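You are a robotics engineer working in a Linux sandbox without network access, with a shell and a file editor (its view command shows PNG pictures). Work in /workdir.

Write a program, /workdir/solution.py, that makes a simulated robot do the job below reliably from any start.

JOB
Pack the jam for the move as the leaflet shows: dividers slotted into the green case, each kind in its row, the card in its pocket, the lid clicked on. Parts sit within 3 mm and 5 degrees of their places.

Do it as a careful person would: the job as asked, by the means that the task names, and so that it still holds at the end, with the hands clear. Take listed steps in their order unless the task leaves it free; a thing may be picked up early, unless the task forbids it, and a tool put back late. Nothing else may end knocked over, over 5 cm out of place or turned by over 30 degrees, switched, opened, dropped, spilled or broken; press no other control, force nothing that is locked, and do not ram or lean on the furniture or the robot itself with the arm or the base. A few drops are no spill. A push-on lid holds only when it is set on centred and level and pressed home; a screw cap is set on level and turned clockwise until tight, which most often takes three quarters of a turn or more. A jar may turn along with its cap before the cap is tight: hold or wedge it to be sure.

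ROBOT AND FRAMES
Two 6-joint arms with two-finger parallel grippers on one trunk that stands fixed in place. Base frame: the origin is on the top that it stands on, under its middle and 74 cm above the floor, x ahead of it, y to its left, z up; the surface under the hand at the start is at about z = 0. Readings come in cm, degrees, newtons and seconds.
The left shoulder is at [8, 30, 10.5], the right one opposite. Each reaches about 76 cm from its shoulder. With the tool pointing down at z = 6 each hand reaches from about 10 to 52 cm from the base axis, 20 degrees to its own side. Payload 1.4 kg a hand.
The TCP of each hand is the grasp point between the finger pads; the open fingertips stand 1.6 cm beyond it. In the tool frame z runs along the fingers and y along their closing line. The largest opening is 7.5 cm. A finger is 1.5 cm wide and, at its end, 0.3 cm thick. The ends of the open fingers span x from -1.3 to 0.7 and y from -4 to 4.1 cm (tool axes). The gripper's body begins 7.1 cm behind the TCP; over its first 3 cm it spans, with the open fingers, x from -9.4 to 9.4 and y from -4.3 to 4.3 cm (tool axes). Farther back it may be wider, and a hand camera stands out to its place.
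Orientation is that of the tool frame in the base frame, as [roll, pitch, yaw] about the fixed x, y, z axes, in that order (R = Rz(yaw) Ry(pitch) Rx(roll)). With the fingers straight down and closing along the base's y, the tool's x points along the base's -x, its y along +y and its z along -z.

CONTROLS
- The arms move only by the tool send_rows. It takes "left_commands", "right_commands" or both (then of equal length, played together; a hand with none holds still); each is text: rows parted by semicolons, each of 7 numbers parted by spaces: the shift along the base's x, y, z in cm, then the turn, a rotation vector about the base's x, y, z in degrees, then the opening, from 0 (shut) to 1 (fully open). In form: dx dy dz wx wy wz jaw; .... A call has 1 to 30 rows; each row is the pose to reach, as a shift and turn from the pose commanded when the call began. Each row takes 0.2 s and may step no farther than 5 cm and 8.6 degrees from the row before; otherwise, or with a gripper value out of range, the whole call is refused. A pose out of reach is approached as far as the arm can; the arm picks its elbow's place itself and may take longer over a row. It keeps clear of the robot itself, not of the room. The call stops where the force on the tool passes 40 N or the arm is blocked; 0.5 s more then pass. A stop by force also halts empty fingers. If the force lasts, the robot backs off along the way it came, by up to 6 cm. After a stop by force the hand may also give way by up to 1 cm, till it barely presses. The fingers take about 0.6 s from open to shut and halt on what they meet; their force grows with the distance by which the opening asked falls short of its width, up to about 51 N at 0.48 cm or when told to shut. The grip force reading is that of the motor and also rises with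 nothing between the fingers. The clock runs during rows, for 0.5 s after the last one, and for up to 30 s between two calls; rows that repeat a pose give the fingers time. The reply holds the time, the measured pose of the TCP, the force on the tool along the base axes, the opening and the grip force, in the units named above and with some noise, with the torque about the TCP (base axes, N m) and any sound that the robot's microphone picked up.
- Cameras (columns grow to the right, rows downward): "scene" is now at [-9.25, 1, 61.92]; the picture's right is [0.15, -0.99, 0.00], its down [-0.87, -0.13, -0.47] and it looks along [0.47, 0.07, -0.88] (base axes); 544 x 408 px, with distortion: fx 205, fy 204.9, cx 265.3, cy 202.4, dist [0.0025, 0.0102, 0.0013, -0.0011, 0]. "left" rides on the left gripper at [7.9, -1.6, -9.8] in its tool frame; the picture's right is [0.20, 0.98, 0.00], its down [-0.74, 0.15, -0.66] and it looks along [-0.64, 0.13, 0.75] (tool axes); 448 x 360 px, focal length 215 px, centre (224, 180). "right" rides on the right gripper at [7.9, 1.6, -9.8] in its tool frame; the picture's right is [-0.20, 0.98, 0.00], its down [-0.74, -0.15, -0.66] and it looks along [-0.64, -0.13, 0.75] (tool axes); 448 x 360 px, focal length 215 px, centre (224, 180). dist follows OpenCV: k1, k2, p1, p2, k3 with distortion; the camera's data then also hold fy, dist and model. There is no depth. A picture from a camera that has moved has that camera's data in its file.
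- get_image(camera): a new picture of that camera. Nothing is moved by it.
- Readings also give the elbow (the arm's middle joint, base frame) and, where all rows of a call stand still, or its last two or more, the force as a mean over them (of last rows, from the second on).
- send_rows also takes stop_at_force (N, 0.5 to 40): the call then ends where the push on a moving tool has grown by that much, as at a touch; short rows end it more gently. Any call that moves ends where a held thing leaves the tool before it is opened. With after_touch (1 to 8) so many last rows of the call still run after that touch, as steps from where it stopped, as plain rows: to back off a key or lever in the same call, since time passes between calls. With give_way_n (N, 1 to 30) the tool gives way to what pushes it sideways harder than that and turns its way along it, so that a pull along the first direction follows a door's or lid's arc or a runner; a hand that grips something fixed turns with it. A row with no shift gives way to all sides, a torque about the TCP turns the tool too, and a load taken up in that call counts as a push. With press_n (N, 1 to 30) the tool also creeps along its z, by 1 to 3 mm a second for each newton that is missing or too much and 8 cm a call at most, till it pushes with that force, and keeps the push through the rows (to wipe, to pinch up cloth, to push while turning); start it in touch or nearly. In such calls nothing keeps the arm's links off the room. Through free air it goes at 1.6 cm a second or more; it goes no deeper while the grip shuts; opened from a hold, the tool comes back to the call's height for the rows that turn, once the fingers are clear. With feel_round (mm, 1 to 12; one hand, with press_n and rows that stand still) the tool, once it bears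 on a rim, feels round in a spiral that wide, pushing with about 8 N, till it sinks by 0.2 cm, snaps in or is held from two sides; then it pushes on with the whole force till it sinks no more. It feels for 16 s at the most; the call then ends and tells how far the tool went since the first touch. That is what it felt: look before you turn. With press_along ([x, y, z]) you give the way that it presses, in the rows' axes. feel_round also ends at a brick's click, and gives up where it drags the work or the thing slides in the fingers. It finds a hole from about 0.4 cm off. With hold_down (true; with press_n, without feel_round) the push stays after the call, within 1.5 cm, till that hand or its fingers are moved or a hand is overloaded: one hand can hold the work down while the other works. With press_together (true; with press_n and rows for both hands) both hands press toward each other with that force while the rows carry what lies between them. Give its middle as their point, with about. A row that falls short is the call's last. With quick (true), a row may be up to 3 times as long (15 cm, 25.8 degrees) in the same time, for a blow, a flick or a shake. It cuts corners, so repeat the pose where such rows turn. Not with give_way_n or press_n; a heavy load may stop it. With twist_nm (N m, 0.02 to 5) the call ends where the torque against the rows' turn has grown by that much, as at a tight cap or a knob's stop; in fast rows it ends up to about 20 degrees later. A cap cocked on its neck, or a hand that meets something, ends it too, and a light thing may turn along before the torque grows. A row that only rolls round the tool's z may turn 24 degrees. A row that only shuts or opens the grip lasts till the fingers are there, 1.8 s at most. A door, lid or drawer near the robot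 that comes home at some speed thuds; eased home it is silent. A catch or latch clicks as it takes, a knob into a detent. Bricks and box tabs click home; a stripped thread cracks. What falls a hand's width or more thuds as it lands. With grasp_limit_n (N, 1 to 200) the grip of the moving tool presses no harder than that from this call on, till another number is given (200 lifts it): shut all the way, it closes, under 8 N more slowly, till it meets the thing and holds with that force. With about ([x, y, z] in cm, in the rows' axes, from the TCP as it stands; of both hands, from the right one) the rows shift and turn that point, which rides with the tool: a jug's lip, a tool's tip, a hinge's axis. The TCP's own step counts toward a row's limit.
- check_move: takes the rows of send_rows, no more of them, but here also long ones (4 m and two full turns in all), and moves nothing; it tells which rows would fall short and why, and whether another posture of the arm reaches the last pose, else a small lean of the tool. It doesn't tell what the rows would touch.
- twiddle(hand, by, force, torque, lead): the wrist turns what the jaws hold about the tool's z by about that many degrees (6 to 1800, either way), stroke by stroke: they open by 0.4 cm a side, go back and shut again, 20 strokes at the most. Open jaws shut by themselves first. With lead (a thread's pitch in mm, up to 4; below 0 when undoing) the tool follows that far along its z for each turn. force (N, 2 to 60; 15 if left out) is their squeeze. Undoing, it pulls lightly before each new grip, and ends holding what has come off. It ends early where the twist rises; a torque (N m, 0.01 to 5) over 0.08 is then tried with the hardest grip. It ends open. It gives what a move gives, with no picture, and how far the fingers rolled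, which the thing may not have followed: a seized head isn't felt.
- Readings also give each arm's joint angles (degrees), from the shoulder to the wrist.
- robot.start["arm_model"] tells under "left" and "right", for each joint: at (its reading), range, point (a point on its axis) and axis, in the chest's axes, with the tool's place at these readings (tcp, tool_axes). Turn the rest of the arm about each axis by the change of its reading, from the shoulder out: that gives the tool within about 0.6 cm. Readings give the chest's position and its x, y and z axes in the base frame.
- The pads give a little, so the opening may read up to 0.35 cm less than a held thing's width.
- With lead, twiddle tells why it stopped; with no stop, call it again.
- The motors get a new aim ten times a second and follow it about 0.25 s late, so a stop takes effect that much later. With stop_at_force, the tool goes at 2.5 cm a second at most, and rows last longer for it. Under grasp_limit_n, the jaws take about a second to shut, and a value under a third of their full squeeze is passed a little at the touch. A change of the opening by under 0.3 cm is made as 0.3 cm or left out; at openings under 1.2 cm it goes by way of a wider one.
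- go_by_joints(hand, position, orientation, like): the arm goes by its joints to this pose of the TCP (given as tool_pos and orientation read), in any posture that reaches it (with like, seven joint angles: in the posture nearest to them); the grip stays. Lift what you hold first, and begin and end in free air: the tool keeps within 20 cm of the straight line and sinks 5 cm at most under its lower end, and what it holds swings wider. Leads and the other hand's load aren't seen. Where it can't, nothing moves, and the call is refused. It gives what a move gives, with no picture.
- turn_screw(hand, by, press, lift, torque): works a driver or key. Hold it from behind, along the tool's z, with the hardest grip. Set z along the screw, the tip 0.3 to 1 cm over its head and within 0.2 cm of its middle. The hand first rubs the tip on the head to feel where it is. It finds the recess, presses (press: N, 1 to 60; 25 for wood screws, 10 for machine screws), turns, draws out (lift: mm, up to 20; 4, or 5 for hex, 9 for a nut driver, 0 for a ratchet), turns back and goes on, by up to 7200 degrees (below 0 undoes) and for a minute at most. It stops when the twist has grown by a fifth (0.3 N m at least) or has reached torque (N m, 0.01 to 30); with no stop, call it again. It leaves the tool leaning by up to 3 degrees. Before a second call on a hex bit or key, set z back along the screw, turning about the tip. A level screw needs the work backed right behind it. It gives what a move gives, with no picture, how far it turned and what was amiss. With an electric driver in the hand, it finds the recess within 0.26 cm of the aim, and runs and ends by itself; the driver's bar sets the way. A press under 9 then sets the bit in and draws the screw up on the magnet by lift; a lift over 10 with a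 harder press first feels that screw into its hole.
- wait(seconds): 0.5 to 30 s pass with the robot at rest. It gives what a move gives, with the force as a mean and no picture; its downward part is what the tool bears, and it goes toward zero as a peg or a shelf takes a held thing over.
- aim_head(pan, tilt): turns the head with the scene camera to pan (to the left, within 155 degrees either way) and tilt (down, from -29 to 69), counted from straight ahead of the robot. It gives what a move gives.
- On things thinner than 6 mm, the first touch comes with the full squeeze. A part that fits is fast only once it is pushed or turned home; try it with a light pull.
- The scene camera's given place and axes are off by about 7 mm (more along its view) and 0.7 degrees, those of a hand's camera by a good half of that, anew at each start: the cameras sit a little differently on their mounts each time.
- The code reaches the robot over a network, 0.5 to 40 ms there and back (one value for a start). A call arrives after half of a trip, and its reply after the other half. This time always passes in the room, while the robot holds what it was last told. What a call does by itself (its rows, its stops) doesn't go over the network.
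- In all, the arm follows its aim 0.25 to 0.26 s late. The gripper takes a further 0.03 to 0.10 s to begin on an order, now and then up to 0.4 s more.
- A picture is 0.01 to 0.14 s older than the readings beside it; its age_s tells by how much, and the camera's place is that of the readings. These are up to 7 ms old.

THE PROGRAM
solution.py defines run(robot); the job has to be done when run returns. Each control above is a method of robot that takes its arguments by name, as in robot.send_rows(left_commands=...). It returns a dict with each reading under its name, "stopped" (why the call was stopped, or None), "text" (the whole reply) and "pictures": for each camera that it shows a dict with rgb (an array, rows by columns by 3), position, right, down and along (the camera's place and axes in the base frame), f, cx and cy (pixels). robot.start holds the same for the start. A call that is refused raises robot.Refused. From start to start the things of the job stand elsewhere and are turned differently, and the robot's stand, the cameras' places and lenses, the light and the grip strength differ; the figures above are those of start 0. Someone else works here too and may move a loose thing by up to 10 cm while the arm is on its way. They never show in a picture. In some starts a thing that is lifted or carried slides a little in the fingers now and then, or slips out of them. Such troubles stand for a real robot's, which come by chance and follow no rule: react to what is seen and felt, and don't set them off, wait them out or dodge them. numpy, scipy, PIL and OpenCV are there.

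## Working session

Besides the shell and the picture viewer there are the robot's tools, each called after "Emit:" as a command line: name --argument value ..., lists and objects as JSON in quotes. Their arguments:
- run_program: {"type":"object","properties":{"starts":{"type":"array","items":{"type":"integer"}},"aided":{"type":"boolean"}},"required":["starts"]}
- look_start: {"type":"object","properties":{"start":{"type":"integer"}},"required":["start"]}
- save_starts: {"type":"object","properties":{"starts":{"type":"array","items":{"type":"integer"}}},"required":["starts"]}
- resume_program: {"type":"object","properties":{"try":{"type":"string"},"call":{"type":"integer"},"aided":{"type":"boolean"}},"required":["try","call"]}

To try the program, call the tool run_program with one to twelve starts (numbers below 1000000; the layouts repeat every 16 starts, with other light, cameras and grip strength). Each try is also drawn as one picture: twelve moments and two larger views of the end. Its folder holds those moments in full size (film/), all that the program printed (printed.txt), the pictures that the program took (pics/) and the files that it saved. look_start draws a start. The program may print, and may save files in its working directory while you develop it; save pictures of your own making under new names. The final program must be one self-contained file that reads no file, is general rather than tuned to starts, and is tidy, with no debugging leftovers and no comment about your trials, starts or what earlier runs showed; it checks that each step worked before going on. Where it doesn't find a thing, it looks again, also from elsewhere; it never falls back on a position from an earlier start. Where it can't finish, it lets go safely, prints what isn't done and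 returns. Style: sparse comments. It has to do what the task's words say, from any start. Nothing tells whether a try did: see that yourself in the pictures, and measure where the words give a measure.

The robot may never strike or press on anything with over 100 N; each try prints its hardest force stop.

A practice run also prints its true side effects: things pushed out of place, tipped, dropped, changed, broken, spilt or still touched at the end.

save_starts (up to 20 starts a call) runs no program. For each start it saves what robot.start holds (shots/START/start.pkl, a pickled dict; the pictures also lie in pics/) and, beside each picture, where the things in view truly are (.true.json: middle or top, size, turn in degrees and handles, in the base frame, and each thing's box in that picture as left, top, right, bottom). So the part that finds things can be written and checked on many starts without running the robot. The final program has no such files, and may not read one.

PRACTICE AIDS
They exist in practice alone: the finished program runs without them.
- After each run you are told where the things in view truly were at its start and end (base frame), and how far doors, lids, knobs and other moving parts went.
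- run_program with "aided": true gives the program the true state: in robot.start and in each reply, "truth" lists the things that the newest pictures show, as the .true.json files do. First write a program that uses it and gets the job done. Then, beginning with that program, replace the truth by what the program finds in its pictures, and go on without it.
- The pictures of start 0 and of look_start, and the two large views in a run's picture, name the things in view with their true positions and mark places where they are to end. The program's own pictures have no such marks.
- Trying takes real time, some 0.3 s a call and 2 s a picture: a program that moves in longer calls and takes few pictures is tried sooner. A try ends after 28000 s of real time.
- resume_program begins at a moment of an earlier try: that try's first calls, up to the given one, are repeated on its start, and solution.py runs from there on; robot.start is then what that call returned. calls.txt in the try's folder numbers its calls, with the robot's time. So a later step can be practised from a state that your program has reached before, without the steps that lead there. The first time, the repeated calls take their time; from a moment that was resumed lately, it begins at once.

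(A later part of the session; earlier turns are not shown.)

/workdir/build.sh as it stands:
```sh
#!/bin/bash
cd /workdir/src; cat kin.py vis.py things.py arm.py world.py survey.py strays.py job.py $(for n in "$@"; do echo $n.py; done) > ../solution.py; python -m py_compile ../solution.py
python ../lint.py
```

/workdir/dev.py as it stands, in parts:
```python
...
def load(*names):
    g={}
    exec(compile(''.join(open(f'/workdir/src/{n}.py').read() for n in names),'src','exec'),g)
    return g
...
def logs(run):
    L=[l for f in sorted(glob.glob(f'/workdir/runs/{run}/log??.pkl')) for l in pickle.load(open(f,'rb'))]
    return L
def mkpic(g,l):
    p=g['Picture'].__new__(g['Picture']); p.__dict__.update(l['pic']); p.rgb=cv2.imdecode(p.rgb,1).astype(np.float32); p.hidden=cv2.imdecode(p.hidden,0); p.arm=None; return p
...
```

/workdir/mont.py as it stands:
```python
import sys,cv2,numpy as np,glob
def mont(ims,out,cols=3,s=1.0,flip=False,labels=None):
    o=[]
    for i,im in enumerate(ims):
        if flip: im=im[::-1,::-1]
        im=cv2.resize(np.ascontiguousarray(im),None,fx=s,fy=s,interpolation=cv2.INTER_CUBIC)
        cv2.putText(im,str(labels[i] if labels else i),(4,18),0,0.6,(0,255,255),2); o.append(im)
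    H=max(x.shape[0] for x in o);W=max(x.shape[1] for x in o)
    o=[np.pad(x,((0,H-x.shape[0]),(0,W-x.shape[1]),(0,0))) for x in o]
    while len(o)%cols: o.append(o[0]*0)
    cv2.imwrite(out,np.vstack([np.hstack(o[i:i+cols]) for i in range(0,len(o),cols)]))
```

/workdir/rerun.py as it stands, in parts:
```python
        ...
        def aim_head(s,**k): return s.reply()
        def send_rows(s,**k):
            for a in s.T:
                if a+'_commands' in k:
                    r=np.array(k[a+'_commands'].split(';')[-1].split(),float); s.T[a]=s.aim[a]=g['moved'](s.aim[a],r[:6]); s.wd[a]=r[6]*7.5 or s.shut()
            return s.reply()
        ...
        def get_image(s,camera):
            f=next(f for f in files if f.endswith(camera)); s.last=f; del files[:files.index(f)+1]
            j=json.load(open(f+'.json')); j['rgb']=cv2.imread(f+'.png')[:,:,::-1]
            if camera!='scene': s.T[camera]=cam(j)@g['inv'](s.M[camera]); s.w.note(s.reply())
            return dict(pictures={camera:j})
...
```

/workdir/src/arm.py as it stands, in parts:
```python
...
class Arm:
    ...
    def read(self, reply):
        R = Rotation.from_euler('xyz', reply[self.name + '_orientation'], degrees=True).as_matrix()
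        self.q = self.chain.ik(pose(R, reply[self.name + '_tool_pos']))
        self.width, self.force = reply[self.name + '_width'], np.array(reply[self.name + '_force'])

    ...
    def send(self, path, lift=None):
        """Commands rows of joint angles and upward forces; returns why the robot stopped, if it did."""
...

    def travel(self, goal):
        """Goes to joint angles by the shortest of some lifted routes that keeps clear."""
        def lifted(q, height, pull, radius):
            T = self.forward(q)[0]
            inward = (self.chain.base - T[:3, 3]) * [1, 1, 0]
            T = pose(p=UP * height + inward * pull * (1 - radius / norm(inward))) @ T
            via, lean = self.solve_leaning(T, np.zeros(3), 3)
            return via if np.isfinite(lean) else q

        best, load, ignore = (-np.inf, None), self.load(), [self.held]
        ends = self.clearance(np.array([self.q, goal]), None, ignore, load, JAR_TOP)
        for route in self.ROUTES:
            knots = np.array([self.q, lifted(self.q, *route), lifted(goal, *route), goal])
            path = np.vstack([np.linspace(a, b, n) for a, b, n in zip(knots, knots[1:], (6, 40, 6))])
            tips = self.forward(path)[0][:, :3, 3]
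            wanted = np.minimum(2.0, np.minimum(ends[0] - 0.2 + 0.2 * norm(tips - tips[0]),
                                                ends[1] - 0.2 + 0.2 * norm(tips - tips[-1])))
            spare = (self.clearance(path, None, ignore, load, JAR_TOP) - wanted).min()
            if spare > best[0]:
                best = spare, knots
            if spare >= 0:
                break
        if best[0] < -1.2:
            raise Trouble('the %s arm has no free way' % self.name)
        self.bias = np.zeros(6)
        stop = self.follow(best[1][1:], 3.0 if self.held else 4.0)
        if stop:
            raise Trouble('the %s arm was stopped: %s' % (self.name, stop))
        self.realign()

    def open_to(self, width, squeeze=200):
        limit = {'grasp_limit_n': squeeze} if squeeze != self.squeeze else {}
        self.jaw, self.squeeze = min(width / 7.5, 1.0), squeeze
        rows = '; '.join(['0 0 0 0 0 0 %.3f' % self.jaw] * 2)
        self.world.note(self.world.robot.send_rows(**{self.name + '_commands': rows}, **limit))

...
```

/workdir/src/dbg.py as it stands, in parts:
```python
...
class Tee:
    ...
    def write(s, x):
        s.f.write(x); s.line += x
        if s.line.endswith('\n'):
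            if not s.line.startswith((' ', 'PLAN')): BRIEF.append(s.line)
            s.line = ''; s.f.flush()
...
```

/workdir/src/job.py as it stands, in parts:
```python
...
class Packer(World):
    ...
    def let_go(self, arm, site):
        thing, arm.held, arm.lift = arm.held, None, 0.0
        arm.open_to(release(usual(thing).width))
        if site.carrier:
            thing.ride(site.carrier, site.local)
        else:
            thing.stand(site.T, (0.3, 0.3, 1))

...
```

```bash
cd /workdir && d=$(ls -d runs/06*_start121 | tail -1); echo $d; grep -vE "see|SURVEY" $d/debug.txt | tail -32 | cut -c1-200
```

```text
runs/061_start121
 CKPT 553
PLAN inf left lid (np.int64(0), np.int64(0)) t=0/0
 CKPT 553
  arrive left 0.22
PLAN inf left lid (np.int64(0), np.int64(0)) t=729/13
RELAY 3.5 right lid [ 24. -21.   0.] (np.int64(1), np.int64(3))
N 564 F [-0.3 -0.6 -0.2] M [-0.04, 0.03, 0.02] w 4.0 q [ 6. 34. 64. 82. -1. 52.] lid [ 44.83 -21.91   0.  ] tilt 0.0
  arrive right 0.33
N 566 F [1.5 0.9 0.8] M [0.0, 0.0, 0.02] w 4.0 q [ 5. 34. 72. 75. -0. 50.] lid [ 44.9  -22.18   0.  ] tilt 0.0
  settle 0.16 lift -0.81 [0. 0. 0.]
N 568 F [-1.1 -1.  -1.1] M [0.03, -0.03, -0.02] w 4.0 q [ 6. 34. 77. 69. -0. 51.] lid [ 44.92 -22.11   0.  ] tilt 0.0
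  settle 0.09 lift -0.94 [0. 0. 0.]
N 570 F [2.3 0.6 1.5] M [-0.1, 0.28, 0.07] w 1.56 q [ 6. 34. 77. 69. -0. 51.] lid [ 44.94 -22.04   0.  ] tilt 0.0
 GRASP 570 1.56
N 571 F [-0.2  0.1 -2. ] M [0.0, 0.01, 0.0] w 1.56 q [ 6. 34. 59. 86. -0. 50.] lid [ 45.1  -22.05   7.81] tilt 1.3
  572 refit lid [ 0.04 -0.02  0.18 -0.07 -0.11  0.08] 0.53/66 z 7.73 | true [-7.92 44.44 10.8 ] err [-0.39 -0.2   0.27] yaw -0.6 tilt 1.0/1.2
 PUT 572 width 1.56
STOP 573 stopped in row 4 (right hand): the held thing left the tool; the comma
N 573 F [1.1 0.4 0.8] M [-0.01, 0.05, -0.04] w 0.0 q [ 5. 18. 75. 85. -1. 48.] lid [ 39.44 -23.14  11.27] tilt 2.6
drop from [ 39.41 -23.01  11.27]
N 574 F [-0.8 -0.4  0.2] M [0.04, 0.01, -0.01] w 1.39 q [ 5. 18. 75. 85. -1. 48.] lid [ 39.29 -23.04   0.  ] tilt 0.0
DROP 574 right lid [ 39.29 -23.04   0.  ] pad [ 39.15 -22.96  15.55]
GIVE UP the lid slipped out of the fingers
```

```bash
cd /workdir && cat > solution.py <<'EOF'
def run(robot):
    def show(r): print({k: r.get(k) for k in ('right_force', 'right_ft_torque', 'right_tool_pos', 'right_orientation', 'right_width', 'right_elbow', 'stopped')})
    show(robot.start)
    r = robot.get_image(camera='right'); print([(t['centre'], t['yaw'], t['tilt']) for t in r.get('truth', []) if 'lid' in t['name']])
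    show(robot.wait(seconds=0.5))
    robot.aim_head(pan=-60, tilt=69); robot.get_image(camera='scene')
    for i in range(3): show(robot.send_rows(right_commands='0 0 0.4 0 0 0 0; 0 0 0.4 0 0 0 0'))
EOF
```

```text
(no output)
```

Emit:
resume_program --try "059_start121" --call 578 --aided true

```text
start 121: the program ran to its end; ended at 768 s after 7 calls; force stops 0; side effects: jam lid is still touched; picture: runs/062_start121/film.png
truly, at the start (base frame, cm): jam case middle [36.2, 22.2, 2.6], turned -179.0 degrees; white divider middle [32.3, 6.7, 3.0], turned 179.0 degrees; blue divider middle [32.2, 0.7, 3.0], turned 179.0 degrees; white divider middle [32.3, 3.7, 3.0], turned 179.0 degrees; blue divider middle [32.2, -2.3, 3.0], turned 179.0 degrees; fragile card middle [32.1, -5.3, 4.2], turned 179.0 degrees; cherry jam jar middle [6.7, 51.1, 3.4], turned -83.0 degrees; cherry jam jar middle [21.9, 49.2, 3.4], turned -166.0 degrees; cherry jam jar middle [29.2, 38.7, 3.4], turned 117.0 degrees; peach jam jar middle [19.8, 61.2, 3.4], turned 120.0 degrees; peach jam jar middle [21.6, 24.6, 3.4], turned -96.0 degrees; peach jam jar middle [52.2, 51.1, 3.4], turned 56.0 degrees; fig jam jar middle [41.7, 39.2, 3.4], turned -94.0 degrees; fig jam jar middle [34.6, 47.5, 3.4], turned 158.0 degrees; fig jam jar middle [33.0, 57.9, 3.4], turned -118.0 degrees; clear lid middle [44.7, -22.8, 2.8], turned -47.0 degrees
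truly, at the end (base frame, cm): jam case middle [36.2, 22.2, 2.6], turned -179.0 degrees; white divider middle [36.3, 18.7, 2.6], turned -179.0 degrees; blue divider middle [33.2, 21.6, 2.6], turned 91.0 degrees; white divider middle [36.1, 24.6, 2.6], turned -179.0 degrees; blue divider middle [39.2, 21.7, 2.6], turned 91.0 degrees; fragile card middle [35.9, 31.8, 3.8], turned -179.0 degrees; cherry jam jar middle [42.2, 15.9, 3.8], turned 129.0 degrees; cherry jam jar middle [36.2, 15.7, 3.8], turned 92.0 degrees; cherry jam jar middle [30.3, 15.6, 3.8], turned 59.0 degrees; peach jam jar middle [30.2, 21.4, 3.8], turned 46.0 degrees; peach jam jar middle [36.2, 21.6, 3.8], turned -154.0 degrees; peach jam jar middle [42.1, 21.8, 3.8], turned -2.0 degrees; fig jam jar middle [41.9, 27.6, 3.8], turned -62.0 degrees; fig jam jar middle [30.0, 27.5, 3.8], turned 130.0 degrees; fig jam jar middle [36.0, 27.6, 3.8], turned -161.0 degrees; clear lid middle [23.4, -21.7, 2.8], turned 88.0 degrees
{'right_force': [-1.2, 4.3, 12.7], 'right_ft_torque': [-0.14, 0.12, -0.11], 'right_tool_pos': [23.69, -21.68, 5.26], 'right_orientation': [179.6, -0.2, -89.5], 'right_width': 1.56, 'right_elbow': [4.19, -31.29, 36.6], 'stopped': None}
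[([23.4, -21.7, 2.8], 88.0, 0)]
{'right_force': [-1.0, 3.2, 13.2], 'right_ft_torque': [0.04, 0.08, -0.08], 'right_tool_pos': [23.69, -21.68, 5.26], 'right_orientation': [179.6, -0.2, -89.5], 'right_width': 1.56, 'right_elbow': [4.19, -31.29, 36.6], 'stopped': None}
{'right_force': [-1.3, 2.7, 8.9], 'right_ft_torque': [-0.05, 0.04, -0.08], 'right_tool_pos': [23.69, -21.69, 5.27], 'right_orientation': [179.6, -0.2, -89.5], 'right_width': 1.56, 'right_elbow': [4.19, -31.29, 36.6], 'stopped': None}
{'right_force': [-1.7, 2.0, 5.5], 'right_ft_torque': [0.06, -0.17, -0.02], 'right_tool_pos': [23.68, -21.7, 5.28], 'right_orientation': [179.6, -0.2, -89.5], 'right_width': 1.56, 'right_elbow': [4.19, -31.29, 36.6], 'stopped': None}
{'right_force': [-0.7, 0.0, 1.0], 'right_ft_torque': [0.08, -0.07, -0.02], 'right_tool_pos': [23.62, -21.71, 5.31], 'right_orientation': [179.5, -0.3, -89.4], 'right_width': 1.56, 'right_elbow': [4.19, -31.29, 36.6], 'stopped': None}
```

```bash
cd /workdir && ./build.sh; d=$(ls -d runs/06*_start121 | tail -1); python - <<EOF
import cv2,glob,os,numpy as np
fs=sorted(glob.glob('$d/pics/*.png')); print(fs[-4:])
r=[f for f in fs if 'right' in f][-1]; s=[f for f in fs if 'scene' in f][-1]
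from dev import *
g=load('kin','vis','things','arm','world','survey','strays','job')
l=[l for l in logs('059_start121') if l['n']==572][0]
cv2.imwrite('v/a.png',np.hstack([mkpic(g,l).rgb[:,:,::-1].astype(np.uint8),cv2.imread(r),cv2.resize(cv2.imread(s)[120:330,130:410],(480,360),interpolation=cv2.INTER_CUBIC)]))
EOF
```

```text
ATTR? w sum 291
['runs/062_start121/pics/632_right.png', 'runs/062_start121/pics/635_scene.png']
```

View /workdir/v/a.png

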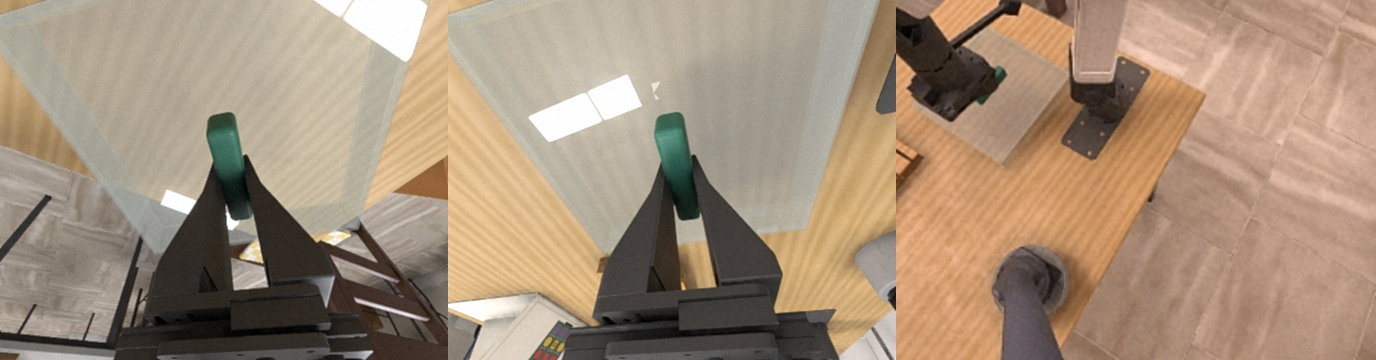

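```bash
cd /workdir && python - <<'EOF'
p='src/arm.py'; s=open(p).read()
s=s.replace('''    def travel(self, goal):''','''    def relax(self):
        """Stops pressing, so that the tool does not jump when the fingers open."""
        self.bias = np.zeros(6)
        self.send(np.tile(self.q, (3, 1)))

    def travel(self, goal):''')
open(p,'w').write(s)
p='src/job.py'; s=open(p).read()
s=s.replace('''        thing, arm.held, arm.lift = arm.held, None, 0.0
        arm.open_to(release''','''        thing, arm.held, arm.lift = arm.held, None, 0.0
        if not site.carrier:
            arm.relax()
        arm.open_to(release''')
open(p,'w').write(s)
EOF
./build.sh; diff old/solution_057_final.py solution.py; cp solution.py old/solution_063_final.py; cp -r src old/src_063
```

```text
ATTR? w sum 291
144a145,147
> WOOD = 0.19, -0.31  # The table's chroma without a colour cast.
> 
> 
831a835,839
>     def relax(self):
>         """Stops pressing, so that the tool does not jump when the fingers open."""
>         self.bias = np.zeros(6)
>         self.send(np.tile(self.q, (3, 1)))
> 
1092a1101
>         self.balance(pictures)
1094a1104,1112
>     def balance(self, pictures):
>         """Takes the colour cast out of pictures, by the wood in the middle of the table; highlights stay white."""
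>         grid = self.table_grid(1.0)[11:51, 45:135]
>         r, b = (self.plan_view(pictures, lambda c: chroma(c)[i], grid) for i in (0, 1))
>         wood = b <= np.nanpercentile(b, 70)
>         gain = np.exp([WOOD[0] - np.median(r[wood]), 0, WOOD[1] - np.median(b[wood])])
>         for pic in pictures:
>             pic.rgb = (pic.rgb * (gain + (1 - gain) * (pic.rgb / 255) ** 6)).astype(np.float32)
> 
1786a1805,1809
>     def comb(self, pic, thing, span, turn=0):
>         """The best (score, spot) within a span of where a thing is thought to be, coarsely and then finely."""
>         spot = self.search(pic, thing, thing.T, span, 0.6, range(turn - 15, turn + 16, 5))[1]
>         return self.search(pic, thing, spot, 0.9, 0.3, range(-4, 5, 2))
> 
1789,1791c1812
<         spot = self.search(pic, thing, thing.T, 10.2, 0.6, range(-15, 16, 5))[1]
<         spot = self.search(pic, thing, spot, 0.9, 0.3, range(-4, 5, 2))[1]
<         step = gap(np.eye(4), inv(thing.T) @ spot)
---
>         step = gap(np.eye(4), inv(thing.T) @ self.comb(pic, thing, 10.2)[1])
1794a1816,1822
>     def tell_slots(self, pic):
>         """Makes sure by the plates' colours that the rack is not taken to be a slot on, or the other way round."""
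>         score, spot = max((self.comb(pic, self.rack, 12, turn) for turn in (0, 180)), key=lambda found: found[0])
>         if score > max(0.55, self.comb(pic, self.rack, 1.2)[0] + 0.1):
>             self.rack.stand(spot, (0.7, 0.7, 3))
>             raise Trouble('the rack is not where it was')
> 
1953a1982,1983
>         if base is self.rack and thing in self.plates[:2]:
>             self.tell_slots(arm.look())
2137a2168,2169
>         if not site.carrier:
>             arm.relax()
```

Emit:
run_program --starts '[135,136,137,138,139,140,141,142,143,144,145,146]'

```text
start 135: the program ran to its end; ended at 937 s after 672 calls; force stops 0; side effects: none; picture: runs/063_start135/film.png
truly, at the start (base frame, cm): jam case middle [31.5, -19.3, 2.6], turned -88.0 degrees; white divider middle [33.2, -32.8, 3.0], turned -175.0 degrees; blue divider middle [33.7, -38.7, 3.0], turned -175.0 degrees; white divider middle [33.4, -35.7, 3.0], turned -175.0 degrees; blue divider middle [33.9, -41.7, 3.0], turned -175.0 degrees; fragile card middle [34.2, -44.7, 4.2], turned -175.0 degrees; cherry jam jar middle [39.0, 10.3, 3.4], turned 112.0 degrees; cherry jam jar middle [12.0, -8.1, 3.4], turned 155.0 degrees; cherry jam jar middle [62.6, 11.9, 3.4], turned 97.0 degrees; peach jam jar middle [30.0, 15.2, 3.4], turned 51.0 degrees; peach jam jar middle [14.9, 11.1, 3.4], turned 98.0 degrees; peach jam jar middle [52.2, 20.7, 3.4], turned -149.0 degrees; fig jam jar middle [23.4, 4.2, 3.4], turned -37.0 degrees; fig jam jar middle [43.2, -0.1, 3.4], turned -113.0 degrees; fig jam jar middle [39.5, 22.6, 3.4], turned -47.0 degrees; clear lid middle [15.6, -56.3, 2.8], turned -5.0 degrees
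truly, at the end (base frame, cm): jam case middle [31.5, -19.3, 2.6], turned -88.0 degrees; white divider middle [35.0, -19.2, 2.6], turned -88.0 degrees; blue divider middle [32.2, -22.2, 2.6], turned -178.0 degrees; white divider middle [29.1, -19.3, 2.6], turned -88.0 degrees; blue divider middle [32.0, -16.3, 2.6], turned -178.0 degrees; fragile card middle [21.8, -19.6, 3.8], turned -89.0 degrees; cherry jam jar middle [37.7, -13.2, 3.8], turned 114.0 degrees; cherry jam jar middle [37.9, -19.1, 3.8], turned 97.0 degrees; cherry jam jar middle [38.0, -24.9, 3.8], turned -10.0 degrees; peach jam jar middle [31.8, -13.4, 3.8], turned 38.0 degrees; peach jam jar middle [32.1, -19.2, 3.8], turned 55.0 degrees; peach jam jar middle [32.1, -25.1, 3.8], turned 79.0 degrees; fig jam jar middle [26.0, -19.4, 3.8], turned -65.0 degrees; fig jam jar middle [26.0, -13.6, 3.8], turned -112.0 degrees; fig jam jar middle [26.1, -25.3, 3.8], turned -151.0 degrees; clear lid middle [32.1, -19.3, 7.2], turned 92.0 degrees

start 136: the program ran to its end; ended at 945 s after 681 calls; force stops 0; side effects: none; picture: runs/063_start136/film.png
truly, at the start (base frame, cm): jam case middle [33.5, -8.2, 2.6], turned -91.0 degrees; white divider middle [30.6, -22.4, 3.0], turned 175.0 degrees; blue divider middle [30.1, -28.3, 3.0], turned 175.0 degrees; white divider middle [30.3, -25.4, 3.0], turned 175.0 degrees; blue divider middle [29.8, -31.3, 3.0], turned 175.0 degrees; fragile card middle [29.6, -34.3, 4.2], turned 175.0 degrees; cherry jam jar middle [35.5, 17.4, 3.4], turned 116.0 degrees; cherry jam jar middle [56.5, 13.6, 3.4], turned 75.0 degrees; cherry jam jar middle [44.8, 25.9, 3.4], turned 110.0 degrees; peach jam jar middle [49.8, 36.1, 3.4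], turned -23.0 degrees; peach jam jar middle [27.9, 17.5, 3.4], turned 5.0 degrees; peach jam jar middle [32.9, 29.8, 3.4], turned 142.0 degrees; fig jam jar middle [18.8, 21.1, 3.4], turned 33.0 degrees; fig jam jar middle [15.8, -1.0, 3.4], turned -81.0 degrees; fig jam jar middle [20.4, 11.3, 3.4], turned 154.0 degrees; clear lid middle [36.7, -52.7, 2.8], turned -138.0 degrees
truly, at the end (base frame, cm): jam case middle [33.6, -8.2, 2.6], turned -91.0 degrees; white divider middle [37.1, -8.2, 2.6], turned -90.0 degrees; blue divider middle [34.2, -11.2, 2.6], turned 180.0 degrees; white divider middle [31.2, -8.1, 2.6], turned -90.0 degrees; blue divider middle [34.1, -5.2, 2.6], turned 179.0 degrees; fragile card middle [23.9, -8.1, 3.8], turned -91.0 degrees; cherry jam jar middle [40.0, -8.2, 3.8], turned 86.0 degrees; cherry jam jar middle [39.9, -14.0, 3.8], turned 36.0 degrees; cherry jam jar middle [40.1, -2.3, 3.8], turned 65.0 degrees; peach jam jar middle [34.2, -8.1, 3.8], turned -84.0 degrees; peach jam jar middle [34.1, -14.2, 3.8], turned -10.0 degrees; peach jam jar middle [34.2, -2.1, 3.8], turned 96.0 degrees; fig jam jar middle [28.1, -14.1, 3.8], turned 1.0 degrees; fig jam jar middle [28.2, -8.1, 3.8], turned -125.0 degrees; fig jam jar middle [28.3, -2.1, 3.8], turned 154.0 degrees; clear lid middle [34.2, -8.2, 7.2], turned -90.0 degrees

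start 137: the program ran to its end; ended at 854 s after 618 calls; force stops 0; side effects: none; picture: runs/063_start137/film.png
truly, at the start (base frame, cm): jam case middle [36.2, 22.2, 2.6], turned -179.0 degrees; white divider middle [32.3, 6.7, 3.0], turned 179.0 degrees; blue divider middle [32.2, 0.7, 3.0], turned 179.0 degrees; white divider middle [32.3, 3.7, 3.0], turned 179.0 degrees; blue divider middle [32.2, -2.3, 3.0], turned 179.0 degrees; fragile card middle [32.1, -5.3, 4.2], turned 179.0 degrees; cherry jam jar middle [6.7, 51.1, 3.4], turned -83.0 degrees; cherry jam jar middle [21.9, 49.2, 3.4], turned -166.0 degrees; cherry jam jar middle [29.2, 38.7, 3.4], turned 117.0 degrees; peach jam jar middle [19.8, 61.2, 3.4], turned 120.0 degrees; peach jam jar middle [21.6, 24.6, 3.4], turned -96.0 degrees; peach jam jar middle [52.2, 51.1, 3.4], turned 56.0 degrees; fig jam jar middle [41.7, 39.2, 3.4], turned -94.0 degrees; fig jam jar middle [34.6, 47.5, 3.4], turned 158.0 degrees; fig jam jar middle [33.0, 57.9, 3.4], turned -118.0 degrees; clear lid middle [44.7, -22.8, 2.8], turned -47.0 degrees
truly, at the end (base frame, cm): jam case middle [36.2, 22.2, 2.6], turned -179.0 degrees; white divider middle [36.3, 18.6, 2.6], turned -179.0 degrees; blue divider middle [33.3, 21.5, 2.6], turned 91.0 degrees; white divider middle [36.2, 24.5, 2.6], turned -179.0 degrees; blue divider middle [39.2, 21.7, 2.6], turned 91.0 degrees; fragile card middle [36.0, 31.8, 3.8], turned -179.0 degrees; cherry jam jar middle [42.2, 15.8, 3.8], turned 128.0 degrees; cherry jam jar middle [36.3, 15.7, 3.8], turned 106.0 degrees; cherry jam jar middle [30.5, 15.6, 3.8], turned 59.0 degrees; peach jam jar middle [30.4, 21.5, 3.8], turned 45.0 degrees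; peach jam jar middle [36.2, 21.6, 3.8], turned -139.0 degrees; peach jam jar middle [42.1, 21.8, 3.8], turned -2.0 degrees; fig jam jar middle [42.0, 27.6, 3.8], turned -85.0 degrees; fig jam jar middle [36.1, 27.5, 3.8], turned 100.0 degrees; fig jam jar middle [30.2, 27.4, 3.8], turned -161.0 degrees; clear lid middle [36.2, 21.6, 7.2], turned -179.0 degrees

start 138: the program ran to its end; ended at 728 s after 552 calls; force stops 0; side effects: none; picture: runs/063_start138/film.png
truly, at the start (base frame, cm): jam case middle [32.9, 1.8, 2.6], turned 103.0 degrees; white divider middle [33.0, -13.0, 3.0], turned -180.0 degrees; blue divider middle [33.0, -19.0, 3.0], turned 180.0 degrees; white divider middle [33.0, -16.0, 3.0], turned -180.0 degrees; blue divider middle [33.0, -22.0, 3.0], turned 180.0 degrees; fragile card middle [33.0, -25.0, 4.2], turned -180.0 degrees; cherry jam jar middle [32.0, 39.7, 3.4], turned -57.0 degrees; cherry jam jar middle [32.0, 18.7, 3.4], turned 175.0 degrees; cherry jam jar middle [42.7, 27.7, 3.4], turned 70.0 degrees; peach jam jar middle [30.3, 51.8, 3.4], turned -38.0 degrees; peach jam jar middle [23.0, 34.8, 3.4], turned 106.0 degrees; peach jam jar middle [43.2, 40.8, 3.4], turned -105.0 degrees; fig jam jar middle [13.8, 18.7, 3.4], turned 156.0 degrees; fig jam jar middle [33.0, 28.5, 3.4], turned -121.0 degrees; fig jam jar middle [24.9, 20.4, 3.4], turned -6.0 degrees; clear lid middle [44.3, -43.1, 2.8], turned -144.0 degrees
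truly, at the end (base frame, cm): jam case middle [32.9, 1.8, 2.6], turned 103.0 degrees; white divider middle [29.4, 1.0, 2.6], turned -77.0 degrees; blue divider middle [31.7, 4.6, 2.6], turned -167.0 degrees; white divider middle [35.1, 2.3, 2.6], turned -77.0 degrees; blue divider middle [32.9, -1.2, 2.6], turned -167.0 degrees; fragile card middle [42.3, 3.8, 3.8], turned -77.0 degrees; cherry jam jar middle [25.2, 6.2, 3.8], turned -103.0 degrees; cherry jam jar middle [27.8, -5.4, 3.8], turned 144.0 degrees; cherry jam jar middle [26.5, 0.3, 3.8], turned 9.0 degrees; peach jam jar middle [32.4, 1.8, 3.8], turned -114.0 degrees; peach jam jar middle [33.5, -3.9, 3.8], turned 30.0 degrees; peach jam jar middle [31.0, 7.5, 3.8], turned -151.0 degrees; fig jam jar middle [39.4, -2.7, 3.8], turned 140.0 degrees; fig jam jar middle [36.7, 8.9, 3.8], turned -151.0 degrees; fig jam jar middle [37.9, 2.9, 3.8], turned -22.0 degrees; clear lid middle [32.3, 1.7, 7.2], turned -78.0 degrees

start 139: the program ran to its end; ended at 845 s after 603 calls; force stops 0; side effects: none; picture: runs/063_start139/film.png
truly, at the start (base frame, cm): jam case middle [33.3, -6.6, 2.6], turned -89.0 degrees; white divider middle [23.4, -24.2, 3.0], turned -151.0 degrees; blue divider middle [26.3, -29.4, 3.0], turned -151.0 degrees; white divider middle [24.8, -26.8, 3.0], turned -151.0 degrees; blue divider middle [27.7, -32.0, 3.0], turned -151.0 degrees; fragile card middle [29.2, -34.6, 4.2], turned -151.0 degrees; cherry jam jar middle [36.4, 12.1, 3.4], turned -40.0 degrees; cherry jam jar middle [14.9, 24.0, 3.4], turned -59.0 degrees; cherry jam jar middle [20.2, 11.1, 3.4], turned -88.0 degrees; peach jam jar middle [60.4, 21.9, 3.4], turned 152.0 degrees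; peach jam jar middle [42.1, 37.3, 3.4], turned -63.0 degrees; peach jam jar middle [13.1, 14.8, 3.4], turned 89.0 degrees; fig jam jar middle [46.5, 18.2, 3.4], turned 43.0 degrees; fig jam jar middle [15.6, -12.4, 3.4], turned -104.0 degrees; fig jam jar middle [10.1, -3.3, 3.4], turned 77.0 degrees; clear lid middle [41.5, -52.1, 2.8], turned -19.0 degrees
truly, at the end (base frame, cm): jam case middle [33.3, -6.6, 2.6], turned -89.0 degrees; white divider middle [36.9, -6.5, 2.6], turned -88.0 degrees; blue divider middle [34.0, -9.6, 2.6], turned -178.0 degrees; white divider middle [31.0, -6.7, 2.6], turned -89.0 degrees; blue divider middle [33.9, -3.7, 2.6], turned -179.0 degrees; fragile card middle [23.7, -6.9, 3.8], turned -89.0 degrees; cherry jam jar middle [39.7, -0.7, 3.8], turned -52.0 degrees; cherry jam jar middle [39.9, -12.3, 3.8], turned -117.0 degrees; cherry jam jar middle [39.8, -6.5, 3.8], turned -116.0 degrees; peach jam jar middle [34.0, -12.5, 3.8], turned 124.0 degrees; peach jam jar middle [33.8, -0.6, 3.8], turned -121.0 degrees; peach jam jar middle [34.0, -6.6, 3.8], turned 46.0 degrees; fig jam jar middle [27.8, -0.8, 3.8], turned 15.0 degrees; fig jam jar middle [28.0, -6.8, 3.8], turned -116.0 degrees; fig jam jar middle [28.1, -12.7, 3.8], turned 50.0 degrees; clear lid middle [33.9, -6.6, 7.2], turned 91.0 degrees

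start 140: the program ran to its end; ended at 769 s after 584 calls; force stops 0; side effects: none; picture: runs/063_start140/film.png
truly, at the start (base frame, cm): jam case middle [30.8, -1.0, 2.6], turned -1.0 degrees; white divider middle [23.4, -15.0, 3.0], turned 175.0 degrees; blue divider middle [22.9, -20.9, 3.0], turned 175.0 degrees; white divider middle [23.2, -17.9, 3.0], turned 175.0 degrees; blue divider middle [22.6, -23.9, 3.0], turned 175.0 degrees; fragile card middle [22.3, -26.9, 4.2], turned 175.0 degrees; cherry jam jar middle [29.4, 21.0, 3.4], turned 129.0 degrees; cherry jam jar middle [18.3, 18.6, 3.4], turned -166.0 degrees; cherry jam jar middle [34.5, 29.4, 3.4], turned -64.0 degrees; peach jam jar middle [43.7, 29.7, 3.4], turned -126.0 degrees; peach jam jar middle [19.9, 26.3, 3.4], turned 78.0 degrees; peach jam jar middle [33.5, 38.4, 3.4], turned -8.0 degrees; fig jam jar middle [24.5, 48.6, 3.4], turned 90.0 degrees; fig jam jar middle [19.0, 37.9, 3.4], turned 179.0 degrees; fig jam jar middle [37.3, 48.9, 3.4], turned -77.0 degrees; clear lid middle [42.5, -41.5, 2.8], turned -13.0 degrees
truly, at the end (base frame, cm): jam case middle [30.8, -1.0, 2.6], turned -1.0 degrees; white divider middle [30.9, 2.5, 2.6], turned 179.0 degrees; blue divider middle [33.8, -0.5, 2.6], turned -91.0 degrees; white divider middle [30.8, -3.4, 2.6], turned 179.0 degrees; blue divider middle [27.8, -0.3, 2.6], turned -91.0 degrees; fragile card middle [30.6, -10.6, 3.8], turned 179.0 degrees; cherry jam jar middle [31.0, 5.3, 3.8], turned 84.0 degrees; cherry jam jar middle [36.8, 5.4, 3.8], turned 163.0 degrees; cherry jam jar middle [25.0, 5.7, 3.8], turned -110.0 degrees; peach jam jar middle [24.9, -0.3, 3.8], turned -171.0 degrees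; peach jam jar middle [36.8, -0.5, 3.8], turned 1.0 degrees; peach jam jar middle [30.8, -0.4, 3.8], turned -69.0 degrees; fig jam jar middle [30.6, -6.3, 3.8], turned 0.0 degrees; fig jam jar middle [36.6, -6.4, 3.8], turned 58.0 degrees; fig jam jar middle [24.8, -6.1, 3.8], turned -153.0 degrees; clear lid middle [30.8, -0.4, 7.2], turned -1.0 degrees

start 141: the program ran to its end; ended at 773 s after 594 calls; force stops 0; side effects: none; picture: runs/063_start141/film.png
truly, at the start (base frame, cm): jam case middle [23.0, 1.8, 2.6], turned -179.0 degrees; white divider middle [36.1, -18.1, 3.0], turned -180.0 degrees; blue divider middle [36.1, -24.1, 3.0], turned -180.0 degrees; white divider middle [36.1, -21.1, 3.0], turned -180.0 degrees; blue divider middle [36.1, -27.1, 3.0], turned -180.0 degrees; fragile card middle [36.1, -30.1, 4.2], turned -180.0 degrees; cherry jam jar middle [20.5, 45.5, 3.4], turned -51.0 degrees; cherry jam jar middle [47.3, 11.1, 3.4], turned 60.0 degrees; cherry jam jar middle [40.0, 2.7, 3.4], turned -90.0 degrees; peach jam jar middle [23.5, 35.9, 3.4], turned -107.0 degrees; peach jam jar middle [36.4, 26.4, 3.4], turned -161.0 degrees; peach jam jar middle [35.9, 16.8, 3.4], turned 93.0 degrees; fig jam jar middle [46.9, 32.8, 3.4], turned 133.0 degrees; fig jam jar middle [35.1, 35.5, 3.4], turned -20.0 degrees; fig jam jar middle [20.2, 23.5, 3.4], turned 130.0 degrees; clear lid middle [43.9, -47.1, 2.8], turned -86.0 degrees
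truly, at the end (base frame, cm): jam case middle [23.0, 1.8, 2.6], turned -179.0 degrees; white divider middle [23.0, -1.8, 2.6], turned -179.0 degrees; blue divider middle [20.1, 1.1, 2.6], turned -89.0 degrees; white divider middle [22.9, 4.1, 2.6], turned -179.0 degrees; blue divider middle [26.0, 1.3, 2.6], turned -89.0 degrees; fragile card middle [22.9, 11.5, 3.8], turned 1.0 degrees; cherry jam jar middle [23.2, -4.7, 3.8], turned -171.0 degrees; cherry jam jar middle [17.2, -4.8, 3.8], turned 17.0 degrees; cherry jam jar middle [29.0, -4.6, 3.8], turned -104.0 degrees; peach jam jar middle [17.1, 1.1, 3.8], turned 163.0 degrees; peach jam jar middle [28.8, 1.3, 3.8], turned 155.0 degrees; peach jam jar middle [23.1, 1.1, 3.8], turned 50.0 degrees; fig jam jar middle [28.8, 7.3, 3.8], turned 74.0 degrees; fig jam jar middle [23.0, 7.2, 3.8], turned -94.0 degrees; fig jam jar middle [17.0, 7.0, 3.8], turned 41.0 degrees; clear lid middle [23.0, 1.2, 7.2], turned 2.0 degrees

start 142: the program ran to its end; ended at 818 s after 608 calls; force stops 0; side effects: none; picture: runs/063_start142/film.png
truly, at the start (base frame, cm): jam case middle [33.4, 7.0, 2.6], turned -90.0 degrees; white divider middle [34.3, -7.7, 3.0], turned -162.0 degrees; blue divider middle [36.1, -13.4, 3.0], turned -162.0 degrees; white divider middle [35.2, -10.6, 3.0], turned -162.0 degrees; blue divider middle [37.0, -16.3, 3.0], turned -162.0 degrees; fragile card middle [37.9, -19.1, 4.2], turned -162.0 degrees; cherry jam jar middle [9.6, 16.9, 3.4], turned 102.0 degrees; cherry jam jar middle [22.0, 26.7, 3.4], turned -81.0 degrees; cherry jam jar middle [46.9, 32.0, 3.4], turned 24.0 degrees; peach jam jar middle [19.3, 54.4, 3.4], turned -94.0 degrees; peach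 jam jar middle [38.1, 23.9, 3.4], turned -127.0 degrees; peach jam jar middle [38.4, 43.2, 3.4], turned 165.0 degrees; fig jam jar middle [46.5, 21.5, 3.4], turned 158.0 degrees; fig jam jar middle [21.0, 35.7, 3.4], turned -29.0 degrees; clear lid middle [28.2, -35.2, 2.8], turned -96.0 degrees; slotted block middle [36.1, -13.4, 1.1], turned -72.0 degrees
truly, at the end (base frame, cm): jam case middle [33.4, 7.0, 2.6], turned -90.0 degrees; white divider middle [36.9, 7.0, 2.6], turned -90.0 degrees; blue divider middle [34.0, 4.1, 2.6], turned 180.0 degrees; white divider middle [31.0, 7.0, 2.6], turned -90.0 degrees; blue divider middle [33.9, 10.0, 2.6], turned -180.0 degrees; fragile card middle [23.8, 7.0, 3.8], turned -90.0 degrees; cherry jam jar middle [39.9, 1.1, 3.8], turned 56.0 degrees; cherry jam jar middle [39.9, 12.9, 3.8], turned -142.0 degrees; cherry jam jar middle [40.0, 7.0, 3.8], turned -6.0 degrees; peach jam jar middle [33.9, 13.0, 3.8], turned 161.0 degrees; peach jam jar middle [34.0, 1.0, 3.8], turned -158.0 degrees; peach jam jar middle [34.0, 7.1, 3.8], turned 119.0 degrees; fig jam jar middle [28.1, 12.9, 3.8], turned 112.0 degrees; fig jam jar middle [28.0, 1.2, 3.8], turned -120.0 degrees; fig jam jar middle [28.2, 7.1, 3.8], turned -146.0 degrees; clear lid middle [34.0, 7.0, 7.2], turned 90.0 degrees

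start 143: the program ran to its end; ended at 856 s after 631 calls; force stops 0; side effects: none; picture: runs/063_start143/film.png
truly, at the start (base frame, cm): jam case middle [36.0, 2.5, 2.6], turned -105.0 degrees; white divider middle [37.6, -13.8, 3.0], turned 173.0 degrees; blue divider middle [36.9, -19.8, 3.0], turned 173.0 degrees; white divider middle [37.3, -16.8, 3.0], turned 173.0 degrees; blue divider middle [36.5, -22.7, 3.0], turned 173.0 degrees; fragile card middle [36.2, -25.7, 4.2], turned 173.0 degrees; cherry jam jar middle [24.2, 42.5, 3.4], turned 117.0 degrees; cherry jam jar middle [17.5, 2.9, 3.4], turned 113.0 degrees; cherry jam jar middle [37.2, 39.7, 3.4], turned -3.0 degrees; peach jam jar middle [42.6, 19.8, 3.4], turned 165.0 degrees; peach jam jar middle [42.1, 28.3, 3.4], turned 162.0 degrees; peach jam jar middle [38.9, 48.5, 3.4], turned 147.0 degrees; fig jam jar middle [14.4, 17.0, 3.4], turned 89.0 degrees; fig jam jar middle [20.3, 31.6, 3.4], turned 20.0 degrees; fig jam jar middle [29.0, 23.9, 3.4], turned -33.0 degrees; clear lid middle [43.0, -42.2, 2.8], turned -66.0 degrees
truly, at the end (base frame, cm): jam case middle [36.0, 2.5, 2.6], turned -105.0 degrees; white divider middle [39.5, 1.5, 2.6], turned -106.0 degrees; blue divider middle [35.8, -0.5, 2.6], turned 164.0 degrees; white divider middle [33.8, 3.1, 2.6], turned -106.0 degrees; blue divider middle [37.5, 5.2, 2.6], turned -15.0 degrees; fragile card middle [26.7, 5.0, 3.8], turned -105.0 degrees; cherry jam jar middle [43.8, 6.4, 3.8], turned 40.0 degrees; cherry jam jar middle [40.6, -4.9, 3.8], turned 67.0 degrees; cherry jam jar middle [42.2, 0.9, 3.8], turned -79.0 degrees; peach jam jar middle [34.9, -3.4, 3.8], turned 119.0 degrees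; peach jam jar middle [38.3, 7.9, 3.8], turned 101.0 degrees; peach jam jar middle [36.6, 2.4, 3.8], turned 71.0 degrees; fig jam jar middle [32.5, 9.5, 3.8], turned 58.0 degrees; fig jam jar middle [29.4, -1.7, 3.8], turned -72.0 degrees; fig jam jar middle [30.9, 4.0, 3.8], turned -64.0 degrees; clear lid middle [36.6, 2.3, 7.2], turned 74.0 degrees

start 144: the program ran to its end; ended at 791 s after 583 calls; force stops 0; side effects: none; picture: runs/063_start144/film.png
truly, at the start (base frame, cm): jam case middle [27.1, 15.1, 2.6], turned -90.0 degrees; white divider middle [36.7, -4.5, 3.0], turned 155.0 degrees; blue divider middle [34.2, -9.9, 3.0], turned 155.0 degrees; white divider middle [35.4, -7.2, 3.0], turned 155.0 degrees; blue divider middle [32.9, -12.7, 3.0], turned 155.0 degrees; fragile card middle [31.6, -15.4, 4.2], turned 155.0 degrees; cherry jam jar middle [24.1, 32.4, 3.4], turned -98.0 degrees; cherry jam jar middle [43.3, 37.4, 3.4], turned 53.0 degrees; peach jam jar middle [34.2, 34.0, 3.4], turned -115.0 degrees; peach jam jar middle [14.2, 47.1, 3.4], turned -55.0 degrees; peach jam jar middle [34.7, 46.8, 3.4], turned -75.0 degrees; fig jam jar middle [0.3, 18.0, 3.4], turned -115.0 degrees; fig jam jar middle [25.7, 54.9, 3.4], turned 25.0 degrees; fig jam jar middle [10.9, 9.5, 3.4], turned -38.0 degrees; clear lid middle [27.7, -33.6, 2.8], turned -169.0 degrees; slotted block middle [34.2, -9.9, 1.1], turned -115.0 degrees
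truly, at the end (base frame, cm): jam case middle [27.1, 15.1, 2.6], turned -90.0 degrees; white divider middle [30.7, 15.0, 2.6], turned 90.0 degrees; blue divider middle [27.8, 12.1, 2.6], turned -180.0 degrees; white divider middle [24.8, 15.0, 2.6], turned 90.0 degrees; blue divider middle [27.8, 18.0, 2.6], turned -180.0 degrees; fragile card middle [17.4, 15.0, 3.8], turned -90.0 degrees; cherry jam jar middle [33.6, 9.2, 3.8], turned -174.0 degrees; cherry jam jar middle [33.6, 15.1, 3.8], turned 94.0 degrees; cherry jam jar middle [33.6, 21.0, 3.8], turned -8.0 degrees; peach jam jar middle [27.7, 15.0, 3.8], turned -160.0 degrees; peach jam jar middle [27.8, 21.0, 3.8], turned 168.0 degrees; peach jam jar middle [27.7, 9.1, 3.8], turned -150.0 degrees; fig jam jar middle [21.8, 21.0, 3.8], turned -101.0 degrees; fig jam jar middle [21.9, 15.1, 3.8], turned -66.0 degrees; fig jam jar middle [21.8, 9.1, 3.8], turned -8.0 degrees; clear lid middle [27.7, 15.1, 7.2], turned -90.0 degrees

start 145: the program ran to its end; ended at 924 s after 653 calls; force stops 0; side effects: none; picture: runs/063_start145/film.png
truly, at the start (base frame, cm): jam case middle [35.5, -16.2, 2.6], turned -90.0 degrees; white divider middle [28.3, -30.8, 3.0], turned -178.0 degrees; blue divider middle [28.5, -36.8, 3.0], turned -178.0 degrees; white divider middle [28.4, -33.8, 3.0], turned -178.0 degrees; blue divider middle [28.6, -39.8, 3.0], turned -178.0 degrees; fragile card middle [28.7, -42.8, 4.2], turned -178.0 degrees; cherry jam jar middle [38.1, -0.1, 3.4], turned -13.0 degrees; cherry jam jar middle [18.0, -21.1, 3.4], turned 46.0 degrees; cherry jam jar middle [29.0, 7.3, 3.4], turned 109.0 degrees; peach jam jar middle [43.3, 15.8, 3.4], turned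 -120.0 degrees; peach jam jar middle [21.5, 30.2, 3.4], turned -65.0 degrees; peach jam jar middle [8.3, 12.3, 3.4], turned -13.0 degrees; fig jam jar middle [46.0, 5.5, 3.4], turned -18.0 degrees; fig jam jar middle [58.1, 12.4, 3.4], turned 179.0 degrees; fig jam jar middle [20.6, -13.1, 3.4], turned -95.0 degrees; clear lid middle [37.4, -62.9, 2.8], turned 140.0 degrees
truly, at the end (base frame, cm): jam case middle [35.5, -16.2, 2.6], turned -90.0 degrees; white divider middle [39.1, -16.2, 2.6], turned -90.0 degrees; blue divider middle [36.1, -19.2, 2.6], turned -180.0 degrees; white divider middle [33.2, -16.2, 2.6], turned -90.0 degrees; blue divider middle [36.1, -13.2, 2.6], turned -180.0 degrees; fragile card middle [25.9, -16.2, 3.8], turned -90.0 degrees; cherry jam jar middle [41.9, -10.3, 3.8], turned -14.0 degrees; cherry jam jar middle [41.9, -22.1, 3.8], turned 75.0 degrees; cherry jam jar middle [42.0, -16.2, 3.8], turned 78.0 degrees; peach jam jar middle [36.1, -10.3, 3.8], turned -135.0 degrees; peach jam jar middle [36.1, -22.2, 3.8], turned 158.0 degrees; peach jam jar middle [36.1, -16.3, 3.8], turned -28.0 degrees; fig jam jar middle [30.1, -10.3, 3.8], turned -34.0 degrees; fig jam jar middle [30.2, -22.1, 3.8], turned 104.0 degrees; fig jam jar middle [30.1, -16.2, 3.8], turned -96.0 degrees; clear lid middle [36.1, -16.2, 7.2], turned -90.0 degrees

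start 146: the program ran to its end; ended at 916 s after 661 calls; force stops 0; side effects: none; picture: runs/063_start146/film.png
truly, at the start (base frame, cm): jam case middle [37.5, -16.7, 2.6], turned 13.0 degrees; white divider middle [34.5, -33.7, 3.0], turned -166.0 degrees; blue divider middle [36.0, -39.5, 3.0], turned -166.0 degrees; white divider middle [35.3, -36.6, 3.0], turned -166.0 degrees; blue divider middle [36.8, -42.4, 3.0], turned -166.0 degrees; fragile card middle [37.5, -45.3, 4.2], turned -166.0 degrees; cherry jam jar middle [21.6, 24.3, 3.4], turned 51.0 degrees; cherry jam jar middle [18.8, -10.5, 3.4], turned -86.0 degrees; cherry jam jar middle [35.5, 7.9, 3.4], turned -13.0 degrees; peach jam jar middle [8.7, 5.9, 3.4], turned 17.0 degrees; peach jam jar middle [59.4, 9.5, 3.4], turned -24.0 degrees; peach jam jar middle [18.1, 0.9, 3.4], turned -10.0 degrees; fig jam jar middle [37.1, -0.2, 3.4], turned -88.0 degrees; fig jam jar middle [30.7, 31.1, 3.4], turned 121.0 degrees; fig jam jar middle [38.9, 17.2, 3.4], turned 42.0 degrees; clear lid middle [33.6, -62.6, 2.8], turned 9.0 degrees
truly, at the end (base frame, cm): jam case middle [37.6, -16.7, 2.6], turned 13.0 degrees; white divider middle [36.7, -13.3, 2.6], turned -167.0 degrees; blue divider middle [40.2, -15.5, 2.6], turned -77.0 degrees; white divider middle [38.1, -19.0, 2.6], turned -167.0 degrees; blue divider middle [34.6, -16.9, 2.6], turned -77.0 degrees; fragile card middle [39.8, -26.1, 3.8], turned -166.0 degrees; cherry jam jar middle [41.8, -9.1, 3.8], turned 34.0 degrees; cherry jam jar middle [30.3, -11.8, 3.8], turned -102.0 degrees; cherry jam jar middle [36.0, -10.4, 3.8], turned -15.0 degrees; peach jam jar middle [37.4, -16.1, 3.8], turned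 -44.0 degrees; peach jam jar middle [43.0, -14.8, 3.8], turned -99.0 degrees; peach jam jar middle [31.7, -17.5, 3.8], turned -41.0 degrees; fig jam jar middle [33.0, -23.1, 3.8], turned -119.0 degrees; fig jam jar middle [38.8, -21.9, 3.8], turned -30.0 degrees; fig jam jar middle [44.4, -20.6, 3.8], turned -4.0 degrees; clear lid middle [37.4, -16.1, 7.2], turned 13.0 degrees
```

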